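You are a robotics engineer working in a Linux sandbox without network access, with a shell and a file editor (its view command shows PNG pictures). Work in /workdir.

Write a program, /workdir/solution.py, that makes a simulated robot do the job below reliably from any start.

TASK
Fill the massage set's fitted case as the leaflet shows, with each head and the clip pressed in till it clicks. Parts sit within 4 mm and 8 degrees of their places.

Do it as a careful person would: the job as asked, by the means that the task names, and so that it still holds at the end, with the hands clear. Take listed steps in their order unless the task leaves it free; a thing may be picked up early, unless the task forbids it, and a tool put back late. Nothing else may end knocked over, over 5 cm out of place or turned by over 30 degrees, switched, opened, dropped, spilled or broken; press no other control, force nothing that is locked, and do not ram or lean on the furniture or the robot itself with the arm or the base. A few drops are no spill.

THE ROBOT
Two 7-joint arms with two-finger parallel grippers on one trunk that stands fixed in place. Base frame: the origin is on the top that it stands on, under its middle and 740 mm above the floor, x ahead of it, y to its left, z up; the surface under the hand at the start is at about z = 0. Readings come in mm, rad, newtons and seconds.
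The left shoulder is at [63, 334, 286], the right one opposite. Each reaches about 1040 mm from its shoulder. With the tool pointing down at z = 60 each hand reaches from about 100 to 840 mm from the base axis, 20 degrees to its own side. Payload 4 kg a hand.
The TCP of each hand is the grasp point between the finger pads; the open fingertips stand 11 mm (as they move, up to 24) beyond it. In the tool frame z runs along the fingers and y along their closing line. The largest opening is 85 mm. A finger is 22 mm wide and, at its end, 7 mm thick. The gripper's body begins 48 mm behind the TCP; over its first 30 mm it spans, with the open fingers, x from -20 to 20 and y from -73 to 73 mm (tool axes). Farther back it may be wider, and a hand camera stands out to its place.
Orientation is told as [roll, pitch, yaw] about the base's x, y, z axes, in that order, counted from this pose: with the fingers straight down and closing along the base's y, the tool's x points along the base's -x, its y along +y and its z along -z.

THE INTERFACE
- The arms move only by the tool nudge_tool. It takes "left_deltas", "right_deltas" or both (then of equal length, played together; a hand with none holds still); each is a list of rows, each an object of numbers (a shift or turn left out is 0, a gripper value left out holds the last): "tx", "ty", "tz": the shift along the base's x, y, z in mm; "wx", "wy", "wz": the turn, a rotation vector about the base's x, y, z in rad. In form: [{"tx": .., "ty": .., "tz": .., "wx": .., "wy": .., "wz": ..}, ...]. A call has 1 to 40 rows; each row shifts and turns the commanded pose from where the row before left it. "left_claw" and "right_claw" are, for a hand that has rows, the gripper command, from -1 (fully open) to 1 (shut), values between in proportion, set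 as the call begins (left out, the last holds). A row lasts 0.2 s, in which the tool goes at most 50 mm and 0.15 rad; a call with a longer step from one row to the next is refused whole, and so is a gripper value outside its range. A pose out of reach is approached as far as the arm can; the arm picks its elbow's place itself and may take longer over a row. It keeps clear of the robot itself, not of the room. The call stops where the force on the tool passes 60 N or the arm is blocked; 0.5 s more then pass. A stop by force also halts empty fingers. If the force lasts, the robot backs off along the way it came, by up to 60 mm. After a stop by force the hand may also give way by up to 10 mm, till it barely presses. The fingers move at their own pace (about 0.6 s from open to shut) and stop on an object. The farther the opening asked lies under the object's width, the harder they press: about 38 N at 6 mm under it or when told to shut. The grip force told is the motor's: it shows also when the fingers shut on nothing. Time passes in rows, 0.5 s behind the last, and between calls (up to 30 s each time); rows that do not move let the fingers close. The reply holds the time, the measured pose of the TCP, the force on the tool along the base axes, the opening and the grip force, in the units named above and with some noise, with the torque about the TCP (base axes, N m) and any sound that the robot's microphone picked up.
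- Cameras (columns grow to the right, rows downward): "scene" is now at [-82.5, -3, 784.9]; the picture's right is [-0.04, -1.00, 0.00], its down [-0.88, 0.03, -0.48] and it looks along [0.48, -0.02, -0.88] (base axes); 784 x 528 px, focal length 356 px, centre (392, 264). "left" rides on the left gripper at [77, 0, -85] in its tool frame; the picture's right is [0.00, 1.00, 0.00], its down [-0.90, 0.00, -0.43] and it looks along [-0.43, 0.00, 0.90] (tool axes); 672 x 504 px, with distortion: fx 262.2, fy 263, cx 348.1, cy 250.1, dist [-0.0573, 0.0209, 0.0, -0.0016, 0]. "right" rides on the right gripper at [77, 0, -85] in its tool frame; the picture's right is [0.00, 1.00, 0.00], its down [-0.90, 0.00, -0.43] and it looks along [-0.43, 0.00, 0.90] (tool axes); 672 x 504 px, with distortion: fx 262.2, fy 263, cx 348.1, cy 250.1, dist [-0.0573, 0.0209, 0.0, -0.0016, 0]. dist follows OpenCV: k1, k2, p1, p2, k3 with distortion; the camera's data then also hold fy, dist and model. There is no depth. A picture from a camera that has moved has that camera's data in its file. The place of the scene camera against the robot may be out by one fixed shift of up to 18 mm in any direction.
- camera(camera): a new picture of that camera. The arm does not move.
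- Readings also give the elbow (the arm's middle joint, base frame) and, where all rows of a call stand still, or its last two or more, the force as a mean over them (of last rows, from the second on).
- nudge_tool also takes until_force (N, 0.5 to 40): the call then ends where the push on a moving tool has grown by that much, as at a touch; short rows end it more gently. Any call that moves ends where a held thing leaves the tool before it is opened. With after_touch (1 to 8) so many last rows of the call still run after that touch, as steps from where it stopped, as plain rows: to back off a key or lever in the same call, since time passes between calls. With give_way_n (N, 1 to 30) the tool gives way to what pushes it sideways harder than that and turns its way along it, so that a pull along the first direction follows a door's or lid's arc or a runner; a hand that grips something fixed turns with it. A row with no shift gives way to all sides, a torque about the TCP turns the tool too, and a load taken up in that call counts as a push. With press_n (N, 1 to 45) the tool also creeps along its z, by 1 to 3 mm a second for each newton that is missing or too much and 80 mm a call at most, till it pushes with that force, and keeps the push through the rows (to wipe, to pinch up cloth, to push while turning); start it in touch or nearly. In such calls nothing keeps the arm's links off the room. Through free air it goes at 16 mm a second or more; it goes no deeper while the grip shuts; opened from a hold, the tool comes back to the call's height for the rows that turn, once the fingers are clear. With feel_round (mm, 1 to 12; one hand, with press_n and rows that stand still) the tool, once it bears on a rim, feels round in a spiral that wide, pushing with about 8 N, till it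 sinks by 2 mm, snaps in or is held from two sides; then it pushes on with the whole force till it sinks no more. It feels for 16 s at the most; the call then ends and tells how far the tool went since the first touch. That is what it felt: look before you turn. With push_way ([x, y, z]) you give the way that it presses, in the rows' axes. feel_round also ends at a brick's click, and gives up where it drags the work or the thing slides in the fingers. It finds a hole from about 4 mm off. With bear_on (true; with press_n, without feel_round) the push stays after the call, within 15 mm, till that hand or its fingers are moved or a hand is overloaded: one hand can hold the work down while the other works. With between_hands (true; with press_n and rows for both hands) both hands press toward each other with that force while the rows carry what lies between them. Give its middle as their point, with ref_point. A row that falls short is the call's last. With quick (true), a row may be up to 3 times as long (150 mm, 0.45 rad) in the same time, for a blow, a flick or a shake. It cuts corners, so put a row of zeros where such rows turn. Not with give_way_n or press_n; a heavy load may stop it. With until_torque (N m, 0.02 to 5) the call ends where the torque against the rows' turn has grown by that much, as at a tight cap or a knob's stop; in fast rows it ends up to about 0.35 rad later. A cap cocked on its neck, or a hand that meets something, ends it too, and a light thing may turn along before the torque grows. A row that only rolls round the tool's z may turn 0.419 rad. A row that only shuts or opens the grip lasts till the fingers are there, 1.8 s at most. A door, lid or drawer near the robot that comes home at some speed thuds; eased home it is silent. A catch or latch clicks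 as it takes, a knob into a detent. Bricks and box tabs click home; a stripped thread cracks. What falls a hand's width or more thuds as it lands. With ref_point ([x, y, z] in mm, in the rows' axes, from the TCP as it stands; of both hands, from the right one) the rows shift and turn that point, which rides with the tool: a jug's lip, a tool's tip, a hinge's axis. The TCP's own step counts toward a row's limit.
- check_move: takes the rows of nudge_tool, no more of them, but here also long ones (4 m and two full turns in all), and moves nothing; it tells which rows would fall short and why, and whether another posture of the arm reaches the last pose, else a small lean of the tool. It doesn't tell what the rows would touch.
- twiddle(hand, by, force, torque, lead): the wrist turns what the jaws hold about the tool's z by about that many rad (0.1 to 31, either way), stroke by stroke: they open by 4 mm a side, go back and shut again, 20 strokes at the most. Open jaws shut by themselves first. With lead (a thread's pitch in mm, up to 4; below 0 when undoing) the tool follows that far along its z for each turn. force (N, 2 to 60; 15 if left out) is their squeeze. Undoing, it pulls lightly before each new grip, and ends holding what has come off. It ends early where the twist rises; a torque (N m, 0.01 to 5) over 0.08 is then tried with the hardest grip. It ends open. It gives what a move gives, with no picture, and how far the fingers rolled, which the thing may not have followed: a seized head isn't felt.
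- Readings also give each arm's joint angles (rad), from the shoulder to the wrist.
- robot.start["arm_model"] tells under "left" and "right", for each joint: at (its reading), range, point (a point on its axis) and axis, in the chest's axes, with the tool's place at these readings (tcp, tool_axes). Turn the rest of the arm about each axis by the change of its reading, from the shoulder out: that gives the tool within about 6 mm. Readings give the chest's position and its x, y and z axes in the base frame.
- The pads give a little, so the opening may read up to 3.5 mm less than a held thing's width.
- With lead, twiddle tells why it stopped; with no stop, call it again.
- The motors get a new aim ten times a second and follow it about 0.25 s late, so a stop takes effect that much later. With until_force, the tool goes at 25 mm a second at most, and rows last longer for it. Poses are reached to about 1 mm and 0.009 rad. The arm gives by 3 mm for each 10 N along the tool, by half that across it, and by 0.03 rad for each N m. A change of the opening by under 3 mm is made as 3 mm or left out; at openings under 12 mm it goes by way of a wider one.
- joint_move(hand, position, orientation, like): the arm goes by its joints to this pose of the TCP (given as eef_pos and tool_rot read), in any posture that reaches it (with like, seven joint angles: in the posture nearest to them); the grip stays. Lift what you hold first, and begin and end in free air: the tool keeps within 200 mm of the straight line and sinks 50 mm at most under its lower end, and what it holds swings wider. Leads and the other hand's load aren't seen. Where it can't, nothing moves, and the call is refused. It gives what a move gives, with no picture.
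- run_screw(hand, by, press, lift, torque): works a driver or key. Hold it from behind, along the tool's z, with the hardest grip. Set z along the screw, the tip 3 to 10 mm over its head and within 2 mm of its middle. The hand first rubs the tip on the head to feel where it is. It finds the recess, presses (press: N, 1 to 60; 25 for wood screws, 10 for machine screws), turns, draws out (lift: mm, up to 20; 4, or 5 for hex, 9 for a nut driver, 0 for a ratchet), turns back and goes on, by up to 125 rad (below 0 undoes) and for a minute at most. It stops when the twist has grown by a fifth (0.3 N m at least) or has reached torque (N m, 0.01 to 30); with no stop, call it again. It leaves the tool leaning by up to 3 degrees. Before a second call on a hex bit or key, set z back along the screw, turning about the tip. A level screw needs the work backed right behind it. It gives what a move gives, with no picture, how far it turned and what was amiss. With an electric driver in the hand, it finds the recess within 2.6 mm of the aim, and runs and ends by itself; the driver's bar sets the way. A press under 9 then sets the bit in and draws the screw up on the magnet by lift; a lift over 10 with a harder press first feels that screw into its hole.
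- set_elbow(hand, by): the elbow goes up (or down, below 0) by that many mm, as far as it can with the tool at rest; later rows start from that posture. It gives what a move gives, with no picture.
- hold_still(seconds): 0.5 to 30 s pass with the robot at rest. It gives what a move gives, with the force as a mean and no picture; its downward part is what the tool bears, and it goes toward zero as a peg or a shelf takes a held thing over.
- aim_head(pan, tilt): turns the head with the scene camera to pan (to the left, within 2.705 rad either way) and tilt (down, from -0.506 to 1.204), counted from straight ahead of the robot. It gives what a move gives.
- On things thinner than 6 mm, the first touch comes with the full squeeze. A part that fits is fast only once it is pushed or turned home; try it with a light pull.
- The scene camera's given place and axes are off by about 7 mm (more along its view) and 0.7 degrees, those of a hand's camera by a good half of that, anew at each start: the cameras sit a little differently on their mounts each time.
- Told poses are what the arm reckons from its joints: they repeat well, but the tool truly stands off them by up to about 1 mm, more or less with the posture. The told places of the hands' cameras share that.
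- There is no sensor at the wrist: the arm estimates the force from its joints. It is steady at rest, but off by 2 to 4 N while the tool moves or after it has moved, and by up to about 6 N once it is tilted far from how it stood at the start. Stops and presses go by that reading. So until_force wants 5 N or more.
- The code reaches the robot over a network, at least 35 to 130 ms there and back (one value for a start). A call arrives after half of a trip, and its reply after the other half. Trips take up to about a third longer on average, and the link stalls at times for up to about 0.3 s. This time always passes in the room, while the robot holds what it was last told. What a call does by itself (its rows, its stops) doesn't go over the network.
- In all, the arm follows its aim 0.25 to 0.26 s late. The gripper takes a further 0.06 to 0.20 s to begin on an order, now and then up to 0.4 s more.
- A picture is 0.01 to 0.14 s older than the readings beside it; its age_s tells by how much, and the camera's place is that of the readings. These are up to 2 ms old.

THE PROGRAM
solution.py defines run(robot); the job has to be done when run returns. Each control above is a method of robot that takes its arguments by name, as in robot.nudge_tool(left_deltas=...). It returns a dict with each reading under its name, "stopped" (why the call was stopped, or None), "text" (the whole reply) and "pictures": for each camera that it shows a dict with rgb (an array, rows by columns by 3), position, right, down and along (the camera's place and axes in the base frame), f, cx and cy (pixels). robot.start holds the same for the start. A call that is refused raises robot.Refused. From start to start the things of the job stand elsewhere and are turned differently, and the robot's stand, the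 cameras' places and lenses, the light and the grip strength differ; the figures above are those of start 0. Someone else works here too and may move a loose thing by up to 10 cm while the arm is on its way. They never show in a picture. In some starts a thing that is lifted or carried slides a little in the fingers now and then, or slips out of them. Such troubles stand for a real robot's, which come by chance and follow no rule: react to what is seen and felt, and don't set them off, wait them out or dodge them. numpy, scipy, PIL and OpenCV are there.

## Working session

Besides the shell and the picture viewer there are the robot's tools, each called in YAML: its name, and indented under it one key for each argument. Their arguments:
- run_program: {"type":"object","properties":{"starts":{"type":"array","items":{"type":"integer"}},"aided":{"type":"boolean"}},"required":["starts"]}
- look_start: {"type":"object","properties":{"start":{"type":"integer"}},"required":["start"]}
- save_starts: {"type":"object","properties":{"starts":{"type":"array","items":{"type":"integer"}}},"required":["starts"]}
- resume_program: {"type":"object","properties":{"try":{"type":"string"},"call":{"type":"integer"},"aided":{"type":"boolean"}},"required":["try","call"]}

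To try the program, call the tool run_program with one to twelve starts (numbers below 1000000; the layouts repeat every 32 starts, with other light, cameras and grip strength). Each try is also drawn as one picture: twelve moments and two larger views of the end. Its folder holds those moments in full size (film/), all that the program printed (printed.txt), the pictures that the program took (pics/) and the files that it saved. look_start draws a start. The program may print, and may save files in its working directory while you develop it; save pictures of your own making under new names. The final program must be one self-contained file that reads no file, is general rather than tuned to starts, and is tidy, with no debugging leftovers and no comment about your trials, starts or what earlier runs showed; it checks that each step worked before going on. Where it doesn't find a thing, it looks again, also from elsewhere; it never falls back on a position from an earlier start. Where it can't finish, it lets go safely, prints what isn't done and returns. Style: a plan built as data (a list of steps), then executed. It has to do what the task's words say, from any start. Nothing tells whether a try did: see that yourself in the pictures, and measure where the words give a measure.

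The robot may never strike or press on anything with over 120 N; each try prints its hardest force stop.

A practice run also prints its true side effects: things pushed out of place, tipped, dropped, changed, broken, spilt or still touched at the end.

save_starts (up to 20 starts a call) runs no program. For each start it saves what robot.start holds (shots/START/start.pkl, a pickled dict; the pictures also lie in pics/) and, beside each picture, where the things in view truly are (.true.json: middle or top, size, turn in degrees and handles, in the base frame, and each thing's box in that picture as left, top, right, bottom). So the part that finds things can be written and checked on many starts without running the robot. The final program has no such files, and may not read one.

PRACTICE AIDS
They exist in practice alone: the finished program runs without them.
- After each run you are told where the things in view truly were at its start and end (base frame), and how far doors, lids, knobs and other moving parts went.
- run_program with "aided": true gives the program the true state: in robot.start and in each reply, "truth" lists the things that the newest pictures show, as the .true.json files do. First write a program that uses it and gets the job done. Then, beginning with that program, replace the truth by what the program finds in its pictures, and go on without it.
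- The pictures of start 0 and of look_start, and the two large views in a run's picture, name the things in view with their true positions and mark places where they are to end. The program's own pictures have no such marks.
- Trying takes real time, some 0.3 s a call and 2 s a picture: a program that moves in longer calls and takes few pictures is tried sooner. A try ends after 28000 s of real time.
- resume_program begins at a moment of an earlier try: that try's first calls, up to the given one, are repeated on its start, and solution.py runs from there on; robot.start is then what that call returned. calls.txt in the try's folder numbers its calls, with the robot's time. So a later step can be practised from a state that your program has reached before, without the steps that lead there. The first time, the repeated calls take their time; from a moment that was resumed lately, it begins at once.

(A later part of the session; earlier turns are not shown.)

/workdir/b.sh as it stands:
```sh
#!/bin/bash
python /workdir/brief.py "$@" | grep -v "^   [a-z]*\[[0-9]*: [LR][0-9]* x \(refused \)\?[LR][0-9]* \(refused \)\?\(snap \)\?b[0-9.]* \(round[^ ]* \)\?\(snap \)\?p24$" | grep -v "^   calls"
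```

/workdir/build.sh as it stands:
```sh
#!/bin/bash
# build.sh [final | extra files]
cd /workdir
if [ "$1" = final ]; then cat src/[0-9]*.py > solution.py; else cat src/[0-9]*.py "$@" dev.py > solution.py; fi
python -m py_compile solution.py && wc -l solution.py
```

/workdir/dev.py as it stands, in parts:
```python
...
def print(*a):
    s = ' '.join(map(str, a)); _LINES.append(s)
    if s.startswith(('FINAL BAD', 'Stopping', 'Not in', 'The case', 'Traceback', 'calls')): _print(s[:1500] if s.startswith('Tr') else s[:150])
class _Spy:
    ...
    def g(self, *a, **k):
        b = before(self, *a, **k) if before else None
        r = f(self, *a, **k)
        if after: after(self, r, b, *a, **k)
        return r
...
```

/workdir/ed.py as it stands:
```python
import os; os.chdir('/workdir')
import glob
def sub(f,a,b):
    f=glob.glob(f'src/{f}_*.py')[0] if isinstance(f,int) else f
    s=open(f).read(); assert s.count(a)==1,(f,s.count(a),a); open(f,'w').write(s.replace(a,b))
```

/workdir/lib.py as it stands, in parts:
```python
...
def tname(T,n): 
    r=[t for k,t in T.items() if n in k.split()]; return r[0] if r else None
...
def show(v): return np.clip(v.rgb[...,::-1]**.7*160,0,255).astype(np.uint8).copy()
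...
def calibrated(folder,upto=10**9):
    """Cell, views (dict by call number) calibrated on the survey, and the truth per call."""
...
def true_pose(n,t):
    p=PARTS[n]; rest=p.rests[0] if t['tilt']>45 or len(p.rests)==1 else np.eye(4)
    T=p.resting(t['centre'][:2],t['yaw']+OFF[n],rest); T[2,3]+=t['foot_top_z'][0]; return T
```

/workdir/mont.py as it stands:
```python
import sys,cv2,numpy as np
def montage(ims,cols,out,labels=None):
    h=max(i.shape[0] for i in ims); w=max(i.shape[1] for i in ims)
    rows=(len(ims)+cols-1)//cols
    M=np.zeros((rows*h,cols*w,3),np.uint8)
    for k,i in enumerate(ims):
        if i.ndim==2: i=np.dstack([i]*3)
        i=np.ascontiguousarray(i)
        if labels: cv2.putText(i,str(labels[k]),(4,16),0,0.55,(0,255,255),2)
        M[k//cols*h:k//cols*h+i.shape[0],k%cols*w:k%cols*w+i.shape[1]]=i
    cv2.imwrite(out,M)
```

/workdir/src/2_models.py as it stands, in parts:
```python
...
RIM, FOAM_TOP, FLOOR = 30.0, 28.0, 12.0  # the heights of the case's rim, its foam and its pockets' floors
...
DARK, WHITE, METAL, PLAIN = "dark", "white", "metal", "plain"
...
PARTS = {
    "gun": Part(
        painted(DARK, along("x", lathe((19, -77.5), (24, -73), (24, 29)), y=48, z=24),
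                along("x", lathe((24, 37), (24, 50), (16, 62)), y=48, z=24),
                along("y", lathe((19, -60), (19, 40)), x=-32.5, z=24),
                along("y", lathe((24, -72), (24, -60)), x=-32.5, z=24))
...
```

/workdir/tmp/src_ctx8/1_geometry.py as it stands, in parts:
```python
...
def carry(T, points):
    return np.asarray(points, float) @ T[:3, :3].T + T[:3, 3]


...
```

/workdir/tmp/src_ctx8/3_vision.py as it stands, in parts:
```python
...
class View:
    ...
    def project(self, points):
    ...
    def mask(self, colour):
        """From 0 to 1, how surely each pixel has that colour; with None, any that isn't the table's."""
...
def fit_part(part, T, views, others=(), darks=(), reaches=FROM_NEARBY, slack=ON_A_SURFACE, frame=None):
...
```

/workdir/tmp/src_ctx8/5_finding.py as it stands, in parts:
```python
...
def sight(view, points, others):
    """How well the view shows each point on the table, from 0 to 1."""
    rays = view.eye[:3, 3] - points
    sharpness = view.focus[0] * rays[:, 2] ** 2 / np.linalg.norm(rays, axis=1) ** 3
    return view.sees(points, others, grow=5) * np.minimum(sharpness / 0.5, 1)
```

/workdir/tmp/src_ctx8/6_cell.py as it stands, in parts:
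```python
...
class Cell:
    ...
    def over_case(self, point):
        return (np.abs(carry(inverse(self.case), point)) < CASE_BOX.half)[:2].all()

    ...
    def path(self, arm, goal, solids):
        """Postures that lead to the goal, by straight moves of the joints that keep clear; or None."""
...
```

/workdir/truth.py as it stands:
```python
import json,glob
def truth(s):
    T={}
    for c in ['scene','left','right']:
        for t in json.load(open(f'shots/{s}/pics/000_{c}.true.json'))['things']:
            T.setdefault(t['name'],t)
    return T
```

run_program:
  starts: [54,56,57,58,101,102]
  aided: true

```text
start 54: the program ran to its end; ended at 874 s after 480 calls; force stops 0; side effects: none; picture: runs/032_start54/film.png
truly, at the start (base frame, mm): fitted case middle [303.0, 125.0, 15.0], turned 77.0 degrees; display massage gun middle [231.0, 500.0, 24.0], turned -97.0 degrees; battery pack middle [583.0, 559.0, 18.0], turned 2.0 degrees; charger middle [180.0, -243.0, 32.0], turned -2.0 degrees; oil bottle middle [346.0, -134.0, 38.0], turned 25.0 degrees; ball head middle [661.0, -273.0, 16.0], turned -93.0 degrees; flat head middle [332.0, -255.0, 15.0], turned -74.0 degrees; bullet head middle [237.0, -318.0, 12.0], turned 67.0 degrees; fork head middle [435.0, -178.0, 10.0], turned -1.0 degrees; cushion head middle [468.0, -381.0, 18.0], turned 106.0 degrees; wedge head middle [82.0, -61.0, 11.0], turned -80.0 degrees; dome head middle [507.0, -118.0, 14.0], turned -89.0 degrees; holding clip middle [511.0, 439.0, 10.0], turned 163.0 degrees; leaflet middle [629.0, 151.0, 133.0], turned -93.0 degrees; bulb cage middle [365.0, -425.0, 38.0], turned -90.0 degrees; bulb cage middle [365.0, -515.0, 38.0], turned -90.0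 degrees
truly, at the end (base frame, mm): fitted case middle [303.0, 126.0, 15.0], turned 77.0 degrees; display massage gun middle [312.0, 41.0, 36.0], turned 75.0 degrees; battery pack middle [360.0, 154.0, 30.0], turned -104.0 degrees; charger middle [407.0, 229.0, 44.0], turned 77.0 degrees; oil bottle middle [336.0, 247.0, 50.0], turned 33.0 degrees; ball head middle [188.0, -5.0, 45.0], turned 75.0 degrees; flat head middle [200.0, 46.0, 38.0], turned 167.0 degrees; bullet head middle [212.0, 95.0, 46.0], turned 166.0 degrees; fork head middle [223.0, 144.0, 45.0], turned 77.0 degrees; cushion head middle [235.0, 194.0, 41.0], turned 167.0 degrees; wedge head middle [247.0, 244.0, 45.0], turned 77.0 degrees; dome head middle [258.0, 294.0, 38.0], turned 161.0 degrees; holding clip middle [321.0, 6.0, 39.0], turned 77.0 degrees; leaflet middle [629.0, 151.0, 133.0], turned -93.0 degrees
The case is filled.
calls 480 clock 873.9 real 516 cpu 99

start 56: the program ran to its end; ended at 849 s after 464 calls; force stops 0; side effects: none; picture: runs/032_start56/film.png
truly, at the start (base frame, mm): fitted case middle [378.0, -11.0, 15.0], turned -96.0 degrees; display massage gun middle [312.0, 412.0, 24.0], turned -173.0 degrees; battery pack middle [565.0, 392.0, 18.0], turned -41.0 degrees; charger middle [133.0, -258.0, 32.0], turned 99.0 degrees; oil bottle middle [415.0, -372.0, 38.0], turned -27.0 degrees; ball head middle [185.0, -417.0, 16.0], turned -159.0 degrees; flat head middle [565.0, -393.0, 15.0], turned -155.0 degrees; bullet head middle [478.0, -392.0, 12.0], turned -105.0 degrees; fork head middle [303.0, -270.0, 10.0], turned 159.0 degrees; cushion head middle [441.0, -497.0, 18.0], turned -166.0 degrees; wedge head middle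 [288.0, -376.0, 11.0], turned -130.0 degrees; dome head middle [116.0, -178.0, 14.0], turned 178.0 degrees; holding clip middle [148.0, -76.0, 10.0], turned -135.0 degrees; leaflet middle [645.0, -81.0, 133.0], turned -90.0 degrees; bulb cage middle [365.0, -575.0, 38.0], turned -90.0 degrees; bulb cage middle [365.0, -665.0, 38.0], turned -90.0 degrees
truly, at the end (base frame, mm): fitted case middle [378.0, -11.0, 15.0], turned -96.0 degrees; display massage gun middle [357.0, 72.0, 36.0], turned -96.0 degrees; battery pack middle [325.0, -47.0, 30.0], turned -96.0 degrees; charger middle [286.0, -129.0, 44.0], turned 84.0 degrees; oil bottle middle [361.0, -135.0, 50.0], turned -15.0 degrees; ball head middle [475.0, 132.0, 45.0], turned -142.0 degrees; flat head middle [470.0, 82.0, 38.0], turned 163.0 degrees; bullet head middle [465.0, 31.0, 46.0], turned 174.0 degrees; fork head middle [459.0, -19.0, 45.0], turned 84.0 degrees; cushion head middle [454.0, -70.0, 41.0], turned 174.0 degrees; wedge head middle [449.0, -121.0, 45.0], turned 84.0 degrees; dome head middle [444.0, -172.0, 38.0], turned 172.0 degrees; holding clip middle [344.0, 105.0, 39.0], turned 85.0 degrees; leaflet middle [645.0, -81.0, 133.0], turned -90.0 degrees
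The case is filled.
calls 464 clock 848.4 real 515 cpu 95

start 57: the program ran to its end; ended at 933 s after 502 calls; force stops 0; side effects: none; picture: runs/032_start57/film.png
truly, at the start (base frame, mm): fitted case middle [387.0, 164.0, 15.0], turned -94.0 degrees; display massage gun middle [181.0, 489.0, 24.0], turned 89.0 degrees; battery pack middle [648.0, 492.0, 18.0], turned 137.0 degrees; charger middle [459.0, -77.0, 32.0], turned -162.0 degrees; oil bottle middle [320.0, -148.0, 38.0], turned -180.0 degrees; ball head middle [362.0, -240.0, 16.0], turned 96.0 degrees; flat head middle [161.0, -314.0, 15.0], turned -147.0 degrees; bullet head middle [248.0, -121.0, 12.0], turned -148.0 degrees; fork head middle [579.0, -267.0, 10.0], turned 117.0 degrees; cushion head middle [614.0, -109.0, 18.0], turned -75.0 degrees; wedge head middle [460.0, -341.0, 11.0], turned 159.0 degrees; dome head middle [483.0, -186.0, 14.0], turned 167.0 degrees; holding clip middle [457.0, 458.0, 10.0], turned 95.0 degrees; leaflet middle [636.0, 170.0, 133.0], turned -90.0 degrees; bulb cage middle [365.0, -375.0, 38.0], turned -90.0 degrees; pink shade middle [265.0, -375.0, 9.0], turned -90.0 degrees
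truly, at the end (base frame, mm): fitted case middle [387.0, 164.0, 15.0], turned -94.0 degrees; display massage gun middle [363.0, 245.0, 36.0], turned -93.0 degrees; battery pack middle [335.0, 126.0, 30.0], turned 86.0 degrees; charger middle [301.0, 46.0, 44.0], turned -94.0 degrees; oil bottle middle [372.0, 39.0, 50.0], turned -148.0 degrees; ball head middle [479.0, 311.0, 45.0], turned -92.0 degrees; flat head middle [475.0, 260.0, 38.0], turned -125.0 degrees; bullet head middle [472.0, 210.0, 46.0], turned 176.0 degrees; fork head middle [469.0, 158.0, 45.0], turned 87.0 degrees; cushion head middle [465.0, 108.0, 41.0], turned 177.0 degrees; wedge head middle [462.0, 57.0, 45.0], turned 86.0 degrees; dome head middle [458.0, 6.0, 38.0], turned 179.0 degrees; holding clip middle [349.0, 279.0, 39.0], turned 85.0 degrees; bulb cage middle [365.0, -375.0, 38.0], turned -90.0 degrees; leaflet middle [636.0, 170.0, 133.0], turned -90.0 degrees; bulb cage middle [365.0, -465.0, 38.0], turned -90.0 degrees
The case is filled.
calls 502 clock 932.2 real 541 cpu 112

start 58: the program ran to its end; ended at 896 s after 486 calls; force stops 0; side effects: none; picture: runs/032_start58/film.png
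truly, at the start (base frame, mm): fitted case middle [347.0, 10.0, 15.0], turned -92.0 degrees; display massage gun middle [575.0, 297.0, 24.0], turned 92.0 degrees; battery pack middle [435.0, 354.0, 18.0], turned 6.0 degrees; charger middle [544.0, -290.0, 32.0], turned -25.0 degrees; oil bottle middle [385.0, -314.0, 38.0], turned 99.0 degrees; ball head middle [207.0, -468.0, 16.0], turned -116.0 degrees; flat head middle [479.0, -443.0, 15.0], turned -20.0 degrees; bullet head middle [315.0, -494.0, 12.0], turned -172.0 degrees; fork head middle [364.0, -412.0, 10.0], turned -8.0 degrees; cushion head middle [456.0, -560.0, 18.0], turned -68.0 degrees; wedge head middle [173.0, 15.0, 11.0], turned 111.0 degrees; dome head middle [334.0, -315.0, 14.0], turned -86.0 degrees; holding clip middle [337.0, 327.0, 10.0], turned 144.0 degrees; leaflet middle [643.0, -19.0, 133.0], turned -89.0 degrees; bulb cage middle [365.0, -575.0, 38.0], turned -90.0 degrees; pink shade middle [265.0, -575.0, 9.0], turned -90.0 degrees
truly, at the end (base frame, mm): fitted case middle [347.0, 10.0, 15.0], turned -92.0 degrees; display massage gun middle [322.0, 89.0, 36.0], turned -92.0 degrees; battery pack middle [297.0, -30.0, 30.0], turned -92.0 degrees; charger middle [265.0, -112.0, 44.0], turned 89.0 degrees; oil bottle middle [337.0, -115.0, 50.0], turned 124.0 degrees; ball head middle [433.0, 161.0, 45.0], turned 133.0 degrees; flat head middle [432.0, 110.0, 38.0], turned 177.0 degrees; bullet head middle [430.0, 58.0, 46.0], turned 179.0 degrees; fork head middle [429.0, 8.0, 45.0], turned 88.0 degrees; cushion head middle [427.0, -44.0, 41.0], turned 178.0 degrees; wedge head middle [426.0, -94.0, 45.0], turned 89.0 degrees; dome head middle [424.0, -146.0, 38.0],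 turned -171.0 degrees; holding clip middle [305.0, 123.0, 39.0], turned 88.0 degrees; bulb cage middle [365.0, -575.0, 38.0], turned -90.0 degrees; leaflet middle [643.0, -19.0, 133.0], turned -89.0 degrees
The case is filled.
calls 486 clock 896.1 real 516 cpu 101

start 101: the program ran to its end; ended at 895 s after 487 calls; force stops 0; side effects: none; picture: runs/032_start101/film.png
truly, at the start (base frame, mm): fitted case middle [384.0, 136.0, 15.0], turned -90.0 degrees; display massage gun middle [76.0, 175.0, 24.0], turned -101.0 degrees; battery pack middle [343.0, 596.0, 18.0], turned -143.0 degrees; charger middle [327.0, -100.0, 32.0], turned 126.0 degrees; oil bottle middle [595.0, -309.0, 38.0], turned -68.0 degrees; ball head middle [539.0, -175.0, 16.0], turned -158.0 degrees; flat head middle [454.0, -233.0, 15.0], turned 43.0 degrees; bullet head middle [98.0, -51.0, 12.0], turned -111.0 degrees; fork head middle [343.0, -196.0, 10.0], turned 53.0 degrees; cushion head middle [472.0, -320.0, 18.0], turned -105.0 degrees; wedge head middle [336.0, -307.0, 11.0], turned -92.0 degrees; dome head middle [208.0, -171.0, 14.0], turned -107.0 degrees; holding clip middle [475.0, 455.0, 10.0], turned 111.0 degrees; leaflet middle [631.0, 94.0, 133.0], turned -86.0 degrees; bulb cage middle [365.0, -425.0, 38.0], turned -90.0 degrees; bulb cage middle [365.0, -515.0, 38.0], turned -90.0 degrees
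truly, at the end (base frame, mm): fitted case middle [385.0, 134.0, 15.0], turned -90.0 degrees; display massage gun middle [357.0, 214.0, 36.0], turned -92.0 degrees; battery pack middle [336.0, 93.0, 30.0], turned 90.0 degrees; charger middle [307.0, 10.0, 44.0], turned 90.0 degrees; oil bottle middle [380.0, 9.0, 50.0], turned -45.0 degrees; ball head middle [467.0, 287.0, 45.0], turned 179.0 degrees; flat head middle [467.0, 235.0, 38.0], turned 153.0 degrees; bullet head middle [467.0, 184.0, 46.0], turned 179.0 degrees; fork head middle [467.0, 133.0, 45.0], turned 90.0 degrees; cushion head middle [467.0, 83.0, 41.0], turned 180.0 degrees; wedge head middle [467.0, 32.0, 45.0], turned 90.0 degrees; dome head middle [467.0, -19.0, 38.0], turned -177.0 degrees; holding clip middle [340.0, 246.0, 39.0], turned 90.0 degrees; leaflet middle [631.0, 94.0, 133.0], turned -86.0 degrees; bulb cage middle [365.0, -425.0, 38.0], turned -90.0 degrees
The case is filled.
calls 487 clock 895.0 real 528 cpu 99

start 102: the program ran to its end; ended at 1011 s after 534 calls; force stops 0; side effects: none; picture: runs/032_start102/film.png
truly, at the start (base frame, mm): fitted case middle [350.0, 237.0, 15.0], turned -87.0 degrees; display massage gun middle [189.0, 611.0, 24.0], turned 127.0 degrees; battery pack middle [517.0, 533.0, 18.0], turned -92.0 degrees; charger middle [475.0, -146.0, 32.0], turned -139.0 degrees; oil bottle middle [316.0, -244.0, 38.0], turned -123.0 degrees; ball head middle [139.0, -102.0, 16.0], turned -175.0 degrees; flat head middle [369.0, -117.0, 15.0], turned 162.0 degrees; bullet head middle [260.0, -129.0, 12.0], turned 140.0 degrees; fork head middle [436.0, -27.0, 10.0], turned 144.0 degrees; cushion head middle [547.0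, -223.0, 18.0], turned 111.0 degrees; wedge head middle [300.0, -32.0, 11.0], turned 41.0 degrees; dome head middle [241.0, -219.0, 14.0], turned -24.0 degrees; holding clip middle [100.0, 223.0, 10.0], turned -89.0 degrees; leaflet middle [586.0, 220.0, 133.0], turned -90.0 degrees; bulb cage middle [315.0, -325.0, 38.0], turned -90.0 degrees; bulb cage middle [315.0, -415.0, 38.0], turned -90.0 degrees
truly, at the end (base frame, mm): fitted case middle [350.0, 237.0, 15.0], turned -87.0 degrees; display massage gun middle [319.0, 316.0, 36.0], turned -88.0 degrees; battery pack middle [303.0, 194.0, 30.0], turned 92.0 degrees; charger middle [276.0, 108.0, 44.0], turned -87.0 degrees; oil bottle middle [350.0, 111.0, 50.0], turned -153.0 degrees; ball head middle [425.0, 393.0, 45.0], turned -133.0 degrees; flat head middle [427.0, 343.0, 38.0], turned -93.0 degrees; bullet head middle [430.0, 292.0, 46.0], turned -176.0 degrees; fork head middle [432.0, 241.0, 45.0], turned 93.0 degrees; cushion head middle [434.0, 190.0, 41.0], turned -172.0 degrees; wedge head middle [436.0, 139.0, 45.0], turned 92.0 degrees; dome head middle [439.0, 88.0, 38.0], turned -8.0 degrees; holding clip middle [300.0, 347.0, 39.0], turned 92.0 degrees; leaflet middle [586.0, 220.0, 133.0], turned -90.0 degrees; bulb cage middle [315.0, -415.0, 38.0], turned -90.0 degrees; bulb cage middle [315.0, -325.0, 38.0], turned -90.0 degrees
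The case is filled.
calls 534 clock 1010.5 real 577 cpu 121
```

```bash
cd /workdir && ./b.sh 032; python tmp/bias.py "03[12]" | head -12
```

```text
032_start101 stock []
   wedge[297: L0 <the wedge is not where it was> FIND[307 found [-0.7  1.  -0.6] tilt90 z0.0 L8 x R0 b15.8 snap p24
   FINAL OK worst 1.0 unseen 0
032_start102 stock []
   dome[330: L0 x thud <the left arm did not get through: stopped (left hand): the held thing left the t> <the dome slipped out of the fingers> FIND[341 found [0.2 0.3 1.3] tilt81 z-8.0 R15 x L0 b16.6 snap p24
   battery[388: L0 L0 b31.3 round[4.9,1.0,-6.5] <the battery stays on the rim> L1 touch R0 R0 b12.2 Rt h0.2 Rt h0.1
   charger[451: R0 <the right hand was stopped: stopped in row 3 (right hand): the held thing left t> <the charger slipped out of the fingers> FIND[462 found [ 1.   0.8 -1.3] tilt0 z0.0 R1 R0 b17.4 round[-0.4,-2.3,0.2] Lt h0.6
   FINAL OK worst 2.7 unseen 0
032_start54 stock []
   FINAL OK worst 1.3 unseen 0
032_start56 stock []
   ball[109: R45 R33 b28.1 round[-5.2,0.1,-2.1] <the ball stays on the rim> R31 b16.9 snap p24
   FINAL OK worst 2.3 unseen 0
032_start57 stock []
   flat[148: L47 L34 b15.7 snap p24
   wedge[285: R15 <the wedge is not where it was> FIND[292 found [-0.3  1.2 -0.4] tilt90 z0.0 <the wedge can't be taken from where it seems to lie> FIND[303 found [ 0.7  0.7 -0.5] tilt90 z0.0 R38 R37 touch L0 x R1 b16.1 snap p24
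   FINAL OK worst 2.2 unseen 0
032_start58 stock []
   clip[75: R0 <the clip is not where it was> FIND[84 found [-2.3  0.1 -2.3] tilt90 z0.0 R8 x L0 b12.1 snap p24
   FINAL OK worst 2.6 unseen 0
gun 12 part [-0.38  0.24  0.27] case [ 0.1   0.78 -0.36] rel [-0.48 -0.55  0.62] sd [0.9  0.34 0.93] rim 0.08
clip 12 part [0.2  0.64 0.93] case [-0.01  0.57 -0.42] rel [0.21 0.07 1.35] sd [0.93 0.36 1.  ] rim 0.08
ball 12 part [-0.24  0.01 -0.13] case [-0.47  0.19 -0.12] rel [ 0.23 -0.18 -0.01] sd [0.89 0.54 0.65] rim 0.25
flat 12 part [-0.23  0.38 -0.19] case [-0.03  0.45 -0.25] rel [-0.2  -0.07  0.06] sd [0.68 0.3  0.5 ] rim 0.08
bullet 12 part [-0.61  0.48 -0.3 ] case [-0.06  0.29 -0.26] rel [-0.55  0.19 -0.04] sd [0.83 0.33 0.53] rim 0.25
fork 12 part [-0.42  0.15  0.12] case [-0.07  0.29 -0.26] rel [-0.34 -0.15  0.37] sd [0.65 0.49 0.7 ] rim 0.17
cushion 12 part [-0.32  0.15  0.3 ] case [ 0.08  0.25 -0.21] rel [-0.4  -0.1   0.52] sd [0.5  0.3  0.58] rim 0.33
wedge 12 part [-0.37  0.18  0.46] case [ 0.09  0.25 -0.26] rel [-0.46 -0.07  0.72] sd [0.66 0.49 0.53] rim 0.08
dome 12 part [-0.28  0.34  0.51] case [-0.03  0.36 -0.25] rel [-0.25 -0.02  0.76] sd [0.49 0.8  0.55] rim 0.08
battery 11 part [ 0.37  0.15 -0.53] case [ 0.09  0.29 -0.29] rel [ 0.28 -0.14 -0.24] sd [1.31 0.46 1.51] rim 0.27
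charger 12 part [-0.21  0.54 -0.49] case [ 0.03  0.58 -0.32] rel [-0.24 -0.04 -0.17] sd [0.57 0.44 1.5 ] rim 0.17
bottle 12 part [-0.22  0.45 -0.31] case [ 0.16  0.81 -0.42] rel [-0.38 -0.35  0.12] sd [0.43 0.62 0.53] rim 0.33
```

```bash
cd /workdir && awk '/===== battery/,/SEAT charger/' runs/032_start102/dbg.txt | cut -c1-200 | grep -v -E "stroke .* w 0|feel \{\}"; awk '/===== ball/,/SEAT ball/' runs/032_start56/dbg.txt | cut -c1-200; grep -h " load 1" runs/03[12]*/dbg.txt | grep -oE "err \[[^]]*\]" | sed 's/err \[//; s/\]//' | awk '{if ($3>2.5||$3<-2.5) printf "%s ", $3; n++} END{print "of",n}'
```

```text
[388 738s] ===== battery
[388 738s] stroke left battery at [518. 533.  43.] lean 0 w 35 cost 1.7
[392 745s]  refit (0.97 n145 0.2/0.1) [ 0.8 -0.1 -0.5]
[395 749s]  refit (0.99 n148 0.4/0.2) [ 1.1  0.1 -0.5]
[398 754s] stroke left battery at [303. 194.  55.] lean 0 w 35 cost 1.5
[401 761s]  load 1 (0.18 n16 0.0/0.0) (1.00 n92 4.0/0.9) [ 2.9  0.2  2.  -0.   0.9 -0. ] err [2.5 0.5 4. ] tilt 1/0 gap 34.8
[407 767s]  feel {'force': 10, 'step': 3} miss [-0.09 -0.11 31.81] F [ 0.4 -1.3 -0.4] gap 34.8 True bottom 31.3
   TEXT 408 nudge_tool ['the left tool went since the first touch: [4.9, 1.0, -6.5]', 'stopped in row 2 (left hand): it sank and bears again, or is held from two sides; the commanded pose is now the m
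battery: the battery stays on the rim
[410 779s] stroke left battery at [293. -36.  45.] lean 1 w 35 cost 0.4
[410 779s] park right
[413 789s]  load 1 (0.42 n45 0.0/0.0) (1.00 n112 1.8/2.1) [-0.3 -0.3  0.7  0.3 -2.1  0.1] err [1.7 1.5 4.3] tilt 2/3 gap 34.8
[418 798s] stroke right battery at [295. -35.  43.] lean 0 w 35 cost 0.5
[419 800s] park left
[422 805s]  refit (0.97 n141 0.7/0.1) [ 1.4  0.6 -0.5]
[425 810s]  refit (0.95 n142 0.4/0.0) [ 1.4  0.2 -0.5]
[428 814s] stroke right battery at [303. 194.  54.] lean 0 w 35 cost 0.2
[428 814s] park left
[431 819s]  load 1 (0.99 n91 0.0/0.0) (1.00 n91 0.6/0.7) [-0.  0.  0.  0.  0.  0.] err [ 0.8  0.3 -0.1] tilt 0/0 gap 34.8
[437 826s]  feel {'force': 10, 'step': 3} miss [ 0.23 -0.   12.49] F [ 1.8 -0.2  1.4] gap 34.8 True bottom 12.2
[451 849s]  SEAT battery
[451 849s] ===== charger
[451 849s] stroke right charger at [ 477. -145.   47.] lean 0 w 29 cost 0.3
[454 853s]  refit (0.93 n91 0.2/0.0) [ 1.6  1.2 -0.1]
[457 858s]  refit (0.72 n122 0.6/0.4) [ 1.5  0.6 -0.1]
   TEXT 460 nudge_tool ['stopped in row 3 (right hand): the held thing left the tool; the commanded pose is now the measured one']
charger: the right hand was stopped: stopped in row 3 (right hand): the held thing left the tool; the commanded pose is now the measured one
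charger: the charger slipped out of the fingers
[462 864s] FIND AGAIN charger
[473 880s]  found [ 1.   0.8 -1.3] {'name': 'charger', 'centre': [476.0, -146.0, 32.0], 'size': [45.0, 29.0, 64.0], 'yaw': -140.0, 'tilt': 0, 'foot_top_z': [0.0, 64.0]}
[473 880s] stroke right charger at [ 477. -145.   44.] lean 1 w 45 cost 0.5
[476 899s]  refit (0.89 n87 0.9/0.2) [ 1.8  0.6 -1.3]
[479 904s]  refit (0.93 n168 0.8/0.7) [ 2.6  0.2 -1.3]
[482 908s] stroke right charger at [277. 109.  57.] lean 0 w 45 cost 0.2
[484 911s]  load 1 (0.38 n54 0.0/0.0) (0.91 n129 1.6/1.1) [-1.  -0.2 -0.5  0.9 -0.5  0.2] err [ 2.   0.8 -0.6] tilt 1/1 gap 45.2
[490 918s]  feel {'force': 10, 'step': 3} miss [ 0.1   0.28 17.21] F [-0.2  0.9  2.3] gap 44.8 True bottom 17.4
   TEXT 491 nudge_tool ['the right tool went since the first touch: [-0.4, -2.3, 0.2]']
[496 943s] park right
[502 954s]  SEAT charger
[109 244s] ===== ball
[109 244s] stroke right ball at [ 204. -410.   28.] lean 45 w 38 cost 11.7
[112 255s]  refit (1.00 n104 1.1/0.1) [-1.  -0.3  0.2]
[115 260s]  refit (1.00 n174 0.2/0.0) [-1.1 -0.1  0.2]
[118 265s] stroke right ball at [468. 133.  66.] lean 33 w 38 cost 1.5
[121 272s]  load 1 (0.40 n53 0.0/0.0) (0.70 n92 1.6/2.3) [-0.   1.   0.2  1.2 -1.8 -0.7] err [-2.2 -0.3 -0.3] tilt 3/14 gap 37.6
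[127 279s]  feel {'force': 10, 'step': 3} miss [-0.21  0.06 27.96] F [-3.  -0.2 -1.7] gap 37.6 True bottom 28.1
   TEXT 128 nudge_tool ['the right tool went since the first touch: [-5.2, 0.1, -2.1]']
ball: the ball stays on the rim
[131 299s] stroke right ball at [470. 127.  66.] lean 31 w 38 cost 1.9
[133 302s]  load 1 (0.60 n79 0.0/0.0) (1.00 n125 5.5/6.4) [-0.4 -0.5  0.1 -0.1 -6.4 -0.1] err [ 0.8 -0.4  0.6] tilt 6/7 gap 37.6
[139 310s]  feel {'force': 10, 'step': 3} miss [ 0.79  0.86 17.5 ] F [-0.5  2.1 -1.5] gap 37.6 True bottom 16.9
   TEXT 140 nudge_tool ['heard: snap']
[140 313s]  feel {'force': 24, 'step': 2} miss [ 3.41  4.5  26.54] F [-0.3 -0.7  0.7] gap 37.6 True bottom 12.2
[144 318s]  SEAT ball
-2.6 3.1 4. 4.3 of 150
```

```bash
cd /workdir && python - <<'E'
from ed import sub
sub(7,"level = FOAM_TOP * self.over_case(carry(T, PARTS[name].middle))","level = RIM * self.over_case(carry(T, PARTS[name].middle))")
sub(7,"level = FOAM_TOP * self.over_case(middle)","level = RIM * self.over_case(middle)")
E
cat drops.py; ./build.sh drops.py
```

```text
# ======================================================================== forced drops (practice only)
_adv, _co = Job.advance, Job.carry_out
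def _advance(self, action, name):
    if not hasattr(self, 'dropped'):
        self.dropped = set(); self.rng = np.random.default_rng(int(abs(self.case[0, 3] * 1000)))
        self.dropped = {n for n in PARTS if self.rng.random() > 0.6}
    arm = next((a for a in self.arms.values() if a.load), None)
    if arm and name not in self.dropped and not self.way_out:
        self.dropped.add(name)
        for _ in range(20):
            p = carry(self.case, (self.rng.uniform(-200, 200), self.rng.uniform(-125, 125), 155))
            T = pose(p, arm.tool[:3, :3])
            found = list(self.vantages(arm, [T]))
            if found:
                self.travel(arm, found[0][1])
                self.set_fingers(arm, OPEN); self.set_fingers(arm, 0); self.look('scene'); self.look(arm.side)
                t = _tru(name)
                print(f'DROPPED {name} at', carry(inverse(self.case), p)[:2].round(), '->', carry(inverse(self.case), t['centre']).round(), 'tilt', t['tilt'])
                break
    _adv(self, action, name)
def _carry_out(self, action, name):
    try: _co(self, action, name)
    except DeadEnd as e:
        print('DEAD:', e); self.stand_down()
Job.advance, Job.carry_out = _advance, _carry_out
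2121 solution.py
```

run_program:
  starts: [103,104]
  aided: true

```text
start 103: the program ran to its end; ended at 1717 s after 795 calls; force stops 0; side effects: none; picture: runs/033_start103/film.png
truly, at the start (base frame, mm): fitted case middle [370.0, -130.0, 15.0], turned -90.0 degrees; display massage gun middle [276.0, 187.0, 24.0], turned 86.0 degrees; battery pack middle [190.0, -90.0, 18.0], turned -4.0 degrees; charger middle [110.0, -570.0, 32.0], turned 168.0 degrees; oil bottle middle [444.0, -375.0, 38.0], turned -3.0 degrees; ball head middle [165.0, -242.0, 16.0], turned -152.0 degrees; flat head middle [448.0, -562.0, 15.0], turned -58.0 degrees; bullet head middle [225.0, -373.0, 12.0], turned 118.0 degrees; fork head middle [347.0, -523.0, 10.0], turned 151.0 degrees; cushion head middle [378.0, -414.0, 18.0], turned -45.0 degrees; wedge head middle [257.0, -552.0, 11.0], turned -1.0 degrees; dome head middle [189.0, -488.0, 14.0], turned -66.0 degrees; holding clip middle [484.0, 184.0, 10.0], turned -127.0 degrees; leaflet middle [631.0, -146.0, 133.0], turned -87.0 degrees; bulb cage middle [365.0, -675.0, 38.0], turned -90.0 degrees; pink shade middle [265.0, -675.0, 9.0], turned -90.0 degrees
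truly, at the end (base frame, mm): fitted case middle [370.0, -130.0, 15.0], turned -90.0 degrees; display massage gun middle [341.0, -50.0, 36.0], turned -91.0 degrees; battery pack middle [321.0, -171.0, 30.0], turned -90.0 degrees; charger middle [110.0, -570.0, 32.0], turned 168.0 degrees; oil bottle middle [364.0, -254.0, 50.0], turned 92.0 degrees; ball head middle [452.0, 23.0, 45.0], turned -76.0 degrees; flat head middle [452.0, -28.0, 38.0], turned 174.0 degrees; bullet head middle [452.0, -79.0, 46.0], turned 179.0 degrees; fork head middle [452.0, -130.0, 45.0], turned 89.0 degrees; cushion head middle [452.0, -181.0, 41.0], turned -34.0 degrees; wedge head middle [452.0, -232.0, 45.0], turned 90.0 degrees; dome head middle [452.0, -283.0, 38.0], turned -59.0 degrees; holding clip middle [325.0, -18.0, 39.0], turned 90.0 degrees; bulb cage middle [365.0, -675.0, 38.0], turned -90.0 degrees; pink shade middle [265.0, -675.0, 9.0], turned -90.0 degrees; leaflet middle [631.0, -146.0, 133.0], turned -87.0 degrees
Not in the case: charger.
FINAL BAD ['charger'] gun 1.2/0/1 clip 0.1/0/0 ball 0.0/1/0 flat 0.0/1/0 bullet 0.0/1/0 fork 0.0/0/1 cushion 0.0/0/0 wedge 0.0/1/0 dome 0.5/0/0 batter
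calls 795 clock 1717.3 real 931 cpu 425

start 104: the program ran to its end; ended at 1721 s after 818 calls; force stops 0; side effects: none; picture: runs/033_start104/film.png
truly, at the start (base frame, mm): fitted case middle [324.0, 207.0, 15.0], turned -91.0 degrees; display massage gun middle [72.0, 481.0, 24.0], turned 177.0 degrees; battery pack middle [426.0, 593.0, 18.0], turned 26.0 degrees; charger middle [115.0, -4.0, 32.0], turned 108.0 degrees; oil bottle middle [234.0, -139.0, 38.0], turned 117.0 degrees; ball head middle [69.0, -227.0, 16.0], turned 84.0 degrees; flat head middle [351.0, -149.0, 15.0], turned 15.0 degrees; bullet head middle [423.0, -149.0, 12.0], turned 64.0 degrees; fork head middle [596.0, 36.0, 10.0], turned -62.0 degrees; cushion head middle [514.0, -150.0, 18.0], turned -135.0 degrees; wedge head middle [356.0, -236.0, 11.0], turned -93.0 degrees; dome head middle [503.0, 26.0, 14.0], turned -77.0 degrees; holding clip middle [73.0, 205.0, 10.0], turned 27.0 degrees; leaflet middle [574.0, 305.0, 133.0], turned -85.0 degrees; bulb cage middle [315.0, -325.0, 38.0], turned -90.0 degrees; bulb cage middle [315.0, -415.0, 38.0], turned -90.0 degrees
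truly, at the end (base frame, mm): fitted case middle [324.0, 207.0, 15.0], turned -91.0 degrees; display massage gun middle [298.0, 288.0, 36.0], turned -91.0 degrees; battery pack middle [276.0, 167.0, 30.0], turned -91.0 degrees; charger middle [320.0, 164.0, 79.0], turned 106.0 degrees; oil bottle middle [317.0, 83.0, 50.0], turned 87.0 degrees; ball head middle [409.0, 358.0, 45.0], turned -103.0 degrees; flat head middle [408.0, 307.0, 38.0], turned -176.0 degrees; bullet head middle [407.0, 256.0, 46.0], turned 30.0 degrees; fork head middle [406.0, 205.0, 45.0], turned 89.0 degrees; cushion head middle [405.0, 154.0, 41.0], turned 178.0 degrees; wedge head middle [404.0, 103.0, 45.0], turned 89.0 degrees; dome head middle [403.0, 52.0, 38.0], turned 20.0 degrees; holding clip middle [281.0, 320.0, 39.0], turned 89.0 degrees; leaflet middle [589.0, 304.0, 133.0], turned -88.0 degrees; bulb cage middle [315.0, -325.0, 38.0], turned -90.0 degrees
Not in the case: charger.
FINAL BAD ['charger'] gun 0.6/0/0 clip 0.1/0/0 ball 0.6/0/0 flat 0.6/1/0 bullet 0.6/0/0 fork 0.6/1/0 cushion 0.6/0/0 wedge 0.6/1/0 dome 0.8/0/0 batter
calls 818 clock 1720.3 real 882 cpu 385
```

```bash
cd /workdir && ./b.sh 033 | cut -c1-420
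```

```text
033_start103 stock [('charger', '479')]
   ball[112: L16 <DROPPED ball at [-116.  -44.] -> [-487.   21.   16.] tilt 78> <the ball slipped out of the fingers> FIND[126 found [-0.2 -0.1 -0.6] tilt78 z-13.0 R14 x L3 b17.3 snap p24
   flat[180: R1 thud <DROPPED flat at [ -98. -100.] -> [ -62. -133.   30.] tilt 143> <the flat slipped out of the fingers> FIND[194 found [  4.8  -5.7 -10. ] tilt143 z-3.0 <the flat can't be taken from where it seems to lie> FIND[227 found [-6.6  0.5  1.5] tilt143 z-3.0 L23 x slip? [ 0.4 -0.1 0.2 -2.6 0.7 -0. ] err [0.6 3.1 5.2] tilt 67/49 R3 slip? [ -0.5 -0.2  1.4 -17.5 -1.4 -12.6] err [-0.2 0.2 -0.1] tilt 17/18 R20
   cushion[387: R21 thud <DROPPED cushion at [-119.  -70.] -> [-137. -154.   18.] tilt 90> <the cushion slipped out of the fingers> FIND[401 found [-0.7  0.  -1.1] tilt90 z-7.0 R23 x L1 b16.9 snap p24
   dome[492: R15 <DROPPED dome at [196.  65.] -> [213.  93.  14.] tilt 81> <the dome slipped out of the fingers> FIND[506 found [ 0.4  0.2 -0.7] tilt81 z-9.0 <the dome can't be taken from where it seems to lie> FIND[517 found [ 0.1  0.3 -0.6] tilt81 z-9.0 R0 R0 touch R18 R17 <there is no free way for the right arm> R17 touch L15 x R1 b16.6 snap p24
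   battery[599: L0 <DROPPED battery at [ -11. -107.] -> [ -10. -106.   47.] tilt 5> <the battery slipped out of the fingers> FIND[613 found [ 0.5  0.9 -0.3] tilt5 z28.0 L2 L0 b12.1 Lt h-0.2 Lt h-0.3
   charger[659: R8 <the charger is not where it was> FIND[662 found [173.4 611.2 -10.4] tilt0 z0.0 <the charger can't be taken from where it seems to lie> FIND[702 found [174.2 608.9  -9. ] tilt0 z0.0 <DEAD: there is no way on for the charger>
   bottle[736: R0 <DROPPED bottle at [-180.   16.] -> [-177.   16.   67.] tilt 6> <the bottle slipped out of the fingers> FIND[749 found [ 0.7 -0.3  1.7] tilt6 z27.0 L8 L1 b14.5 round[-0.5,1.7,-0.2] Lt h-0.3 <charger.>
   FINAL BAD ['charger'] gun 1.2/0/1 clip 0.1/0/0 ball 0.0/1/0 flat 0.0/1/0 bullet 0.0/1/0 fork 0.0/0/1 cushion 0.0/0/0 wedge 0.0/1/0 dome 0.5/0/0 battery 0.5/0/0 charger 364.0/0/78 bottle 1.5/0/0
033_start104 stock []
   gun[37: L30 <DROPPED gun at [-185.  120.] -> [-198.   97.   41.] tilt 16> <the gun slipped out of the fingers> FIND[51 found [-0.2 -1.4 -1.3] tilt16 z-4.0 L16 L1 b13.9 Lt h-0.4 Lt h-0.3 Rt h0.1
   clip[113: R0 thud <DROPPED clip at [155. -44.] -> [134. -54.  38.] tilt 90> <the clip slipped out of the fingers> FIND[128 found [-0.2  0.1  0. ] tilt90 z28.0 L1 x R0 b13.5 snap p24
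   ball[178: R30 <DROPPED ball at [140.  37.] -> [158.  36.  44.] tilt 78> <the ball slipped out of the fingers> FIND[195 found [-0.  -0.2  0.1] tilt78 z16.0 R0 x L0 b25.9 round[3.2,-1.0,-5.3] p24 snap p30
   bullet[284: R8 <DROPPED bullet at [ -69. -108.] -> [-159. -198.   12.] tilt 90> <the bullet slipped out of the fingers> FIND[298 found [-0.3 -1.5  0.1] tilt90 z-4.0 R15 <there is no free way for the right arm> L45 x R0 b17.1 snap p24
   fork[360: L8 thud <DROPPED fork at [48. 96.] -> [46. 95. 38.] tilt 96> <the fork slipped out of the fingers> FIND[378 found [0.4 0.1 0.3] tilt96 z25.0 L8 x R1 b17.0 snap p24
   wedge[467: L8 thud <DROPPED wedge at [79. 53.] -> [99. 53. 39.] tilt 90> <the wedge slipped out of the fingers> FIND[482 found [-0.3  0.1  0. ] tilt90 z28.0 R1 R0 touch L8 x R0 b16.3 snap p24
   dome[548: L15 <DROPPED dome at [-87. -86.] -> [-19. -84.  42.] tilt 81> <the dome slipped out of the fingers> FIND[563 found [ 0.6 -0.1 -0.3] tilt81 z19.0 R8 x L2 b17.2 snap p24
   charger[650: R0 <DROPPED charger at [45. -4.] -> [42. -3. 79.] tilt 0> <the charger slipped out of the fingers> FIND[664 found [ -2.  212.4 -58.1] tilt0 z47.0 <the charger can't be taken from where it seems to lie> FIND[717 found [-78.8 215.6 -59.4] tilt0 z47.0 <DEAD: there is no way on for the charger>
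   bottle[751: L0 <DROPPED bottle at [ -2. -63.] -> [ -3. -63.  66.] tilt 0> <the bottle slipped out of the fingers> FIND[766 found [ 0.  -0.6  0.6] tilt0 z28.0 R0 R0 b13.2 Rt h0.1 <charger.>
   FINAL BAD ['charger'] gun 0.6/0/0 clip 0.1/0/0 ball 0.6/0/0 flat 0.6/1/0 bullet 0.6/0/0 fork 0.6/1/0 cushion 0.6/0/0 wedge 0.6/1/0 dome 0.8/0/0 battery 1.8/0/0 charger 116.3/0/17 bottle 1.0/0/0
```

```bash
cd /workdir && awk '/===== charger/,/===== bottle/' runs/033_start103/dbg.txt | cut -c1-200; cat > tmp/ch1.py <<'E'
import sys; sys.path.insert(0,'/workdir')
from lib import *
f=sys.argv[1]; c,V,T=calibrated(f); p=PARTS['charger']
t=next(tname(T[n],'charger') for n in sorted(T) if tname(T[n],'charger')); P=true_pose('charger',t); m=carry(P,p.middle); ims=[]; lab=[]
for n,v in V.items():
    s=sight(v,m[None],())[0]
    if s>0.1 and (n<40 or n>int(sys.argv[2])):
        q=v.project(m); z=3; M=np.array([[z,0,110-q[0]*z],[0,z,110-q[1]*z]])
        ims+=[cv2.warpAffine(show(v),M,(220,220)),cv2.warpAffine((v.mask(WHITE)*255).astype(np.uint8),M,(220,220))]; g=fit_part(p,P,[v]); lab+=[f'{n} {v.camera} {s:.2f}',f'{g.share:.2f} {g.count}']
print(len(ims)//2); montage(ims[:32],8,'tmp/a.png',lab)
E
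python tmp/ch1.py 033_start103 659
```

```text
[659 1325s] ===== charger
[659 1325s] stroke right charger at [ 508. -839.   45.] lean 8 w 45 cost 6.0
charger: the charger is not where it was
[662 1338s] FIND AGAIN charger
[702 1445s]  found [173.4 611.2 -10.4] {'name': 'charger', 'centre': [110.0, -570.0, 32.0], 'size': [45.0, 29.0, 64.0], 'yaw': 168.0, 'tilt': 0, 'foot_top_z': [0.0, 64.0]}
charger: the charger can't be taken from where it seems to lie
[702 1445s] FIND AGAIN charger
[734 1580s]  found [174.2 608.9  -9. ] {'name': 'charger', 'centre': [110.0, -570.0, 32.0], 'size': [45.0, 29.0, 64.0], 'yaw': 168.0, 'tilt': 0, 'foot_top_z': [0.0, 64.0]}
DEAD: there is no way on for the charger
[734 1580s] park left
[735 1603s] park right
[736 1606s]  SEAT charger
[736 1606s] ===== bottle
13
```

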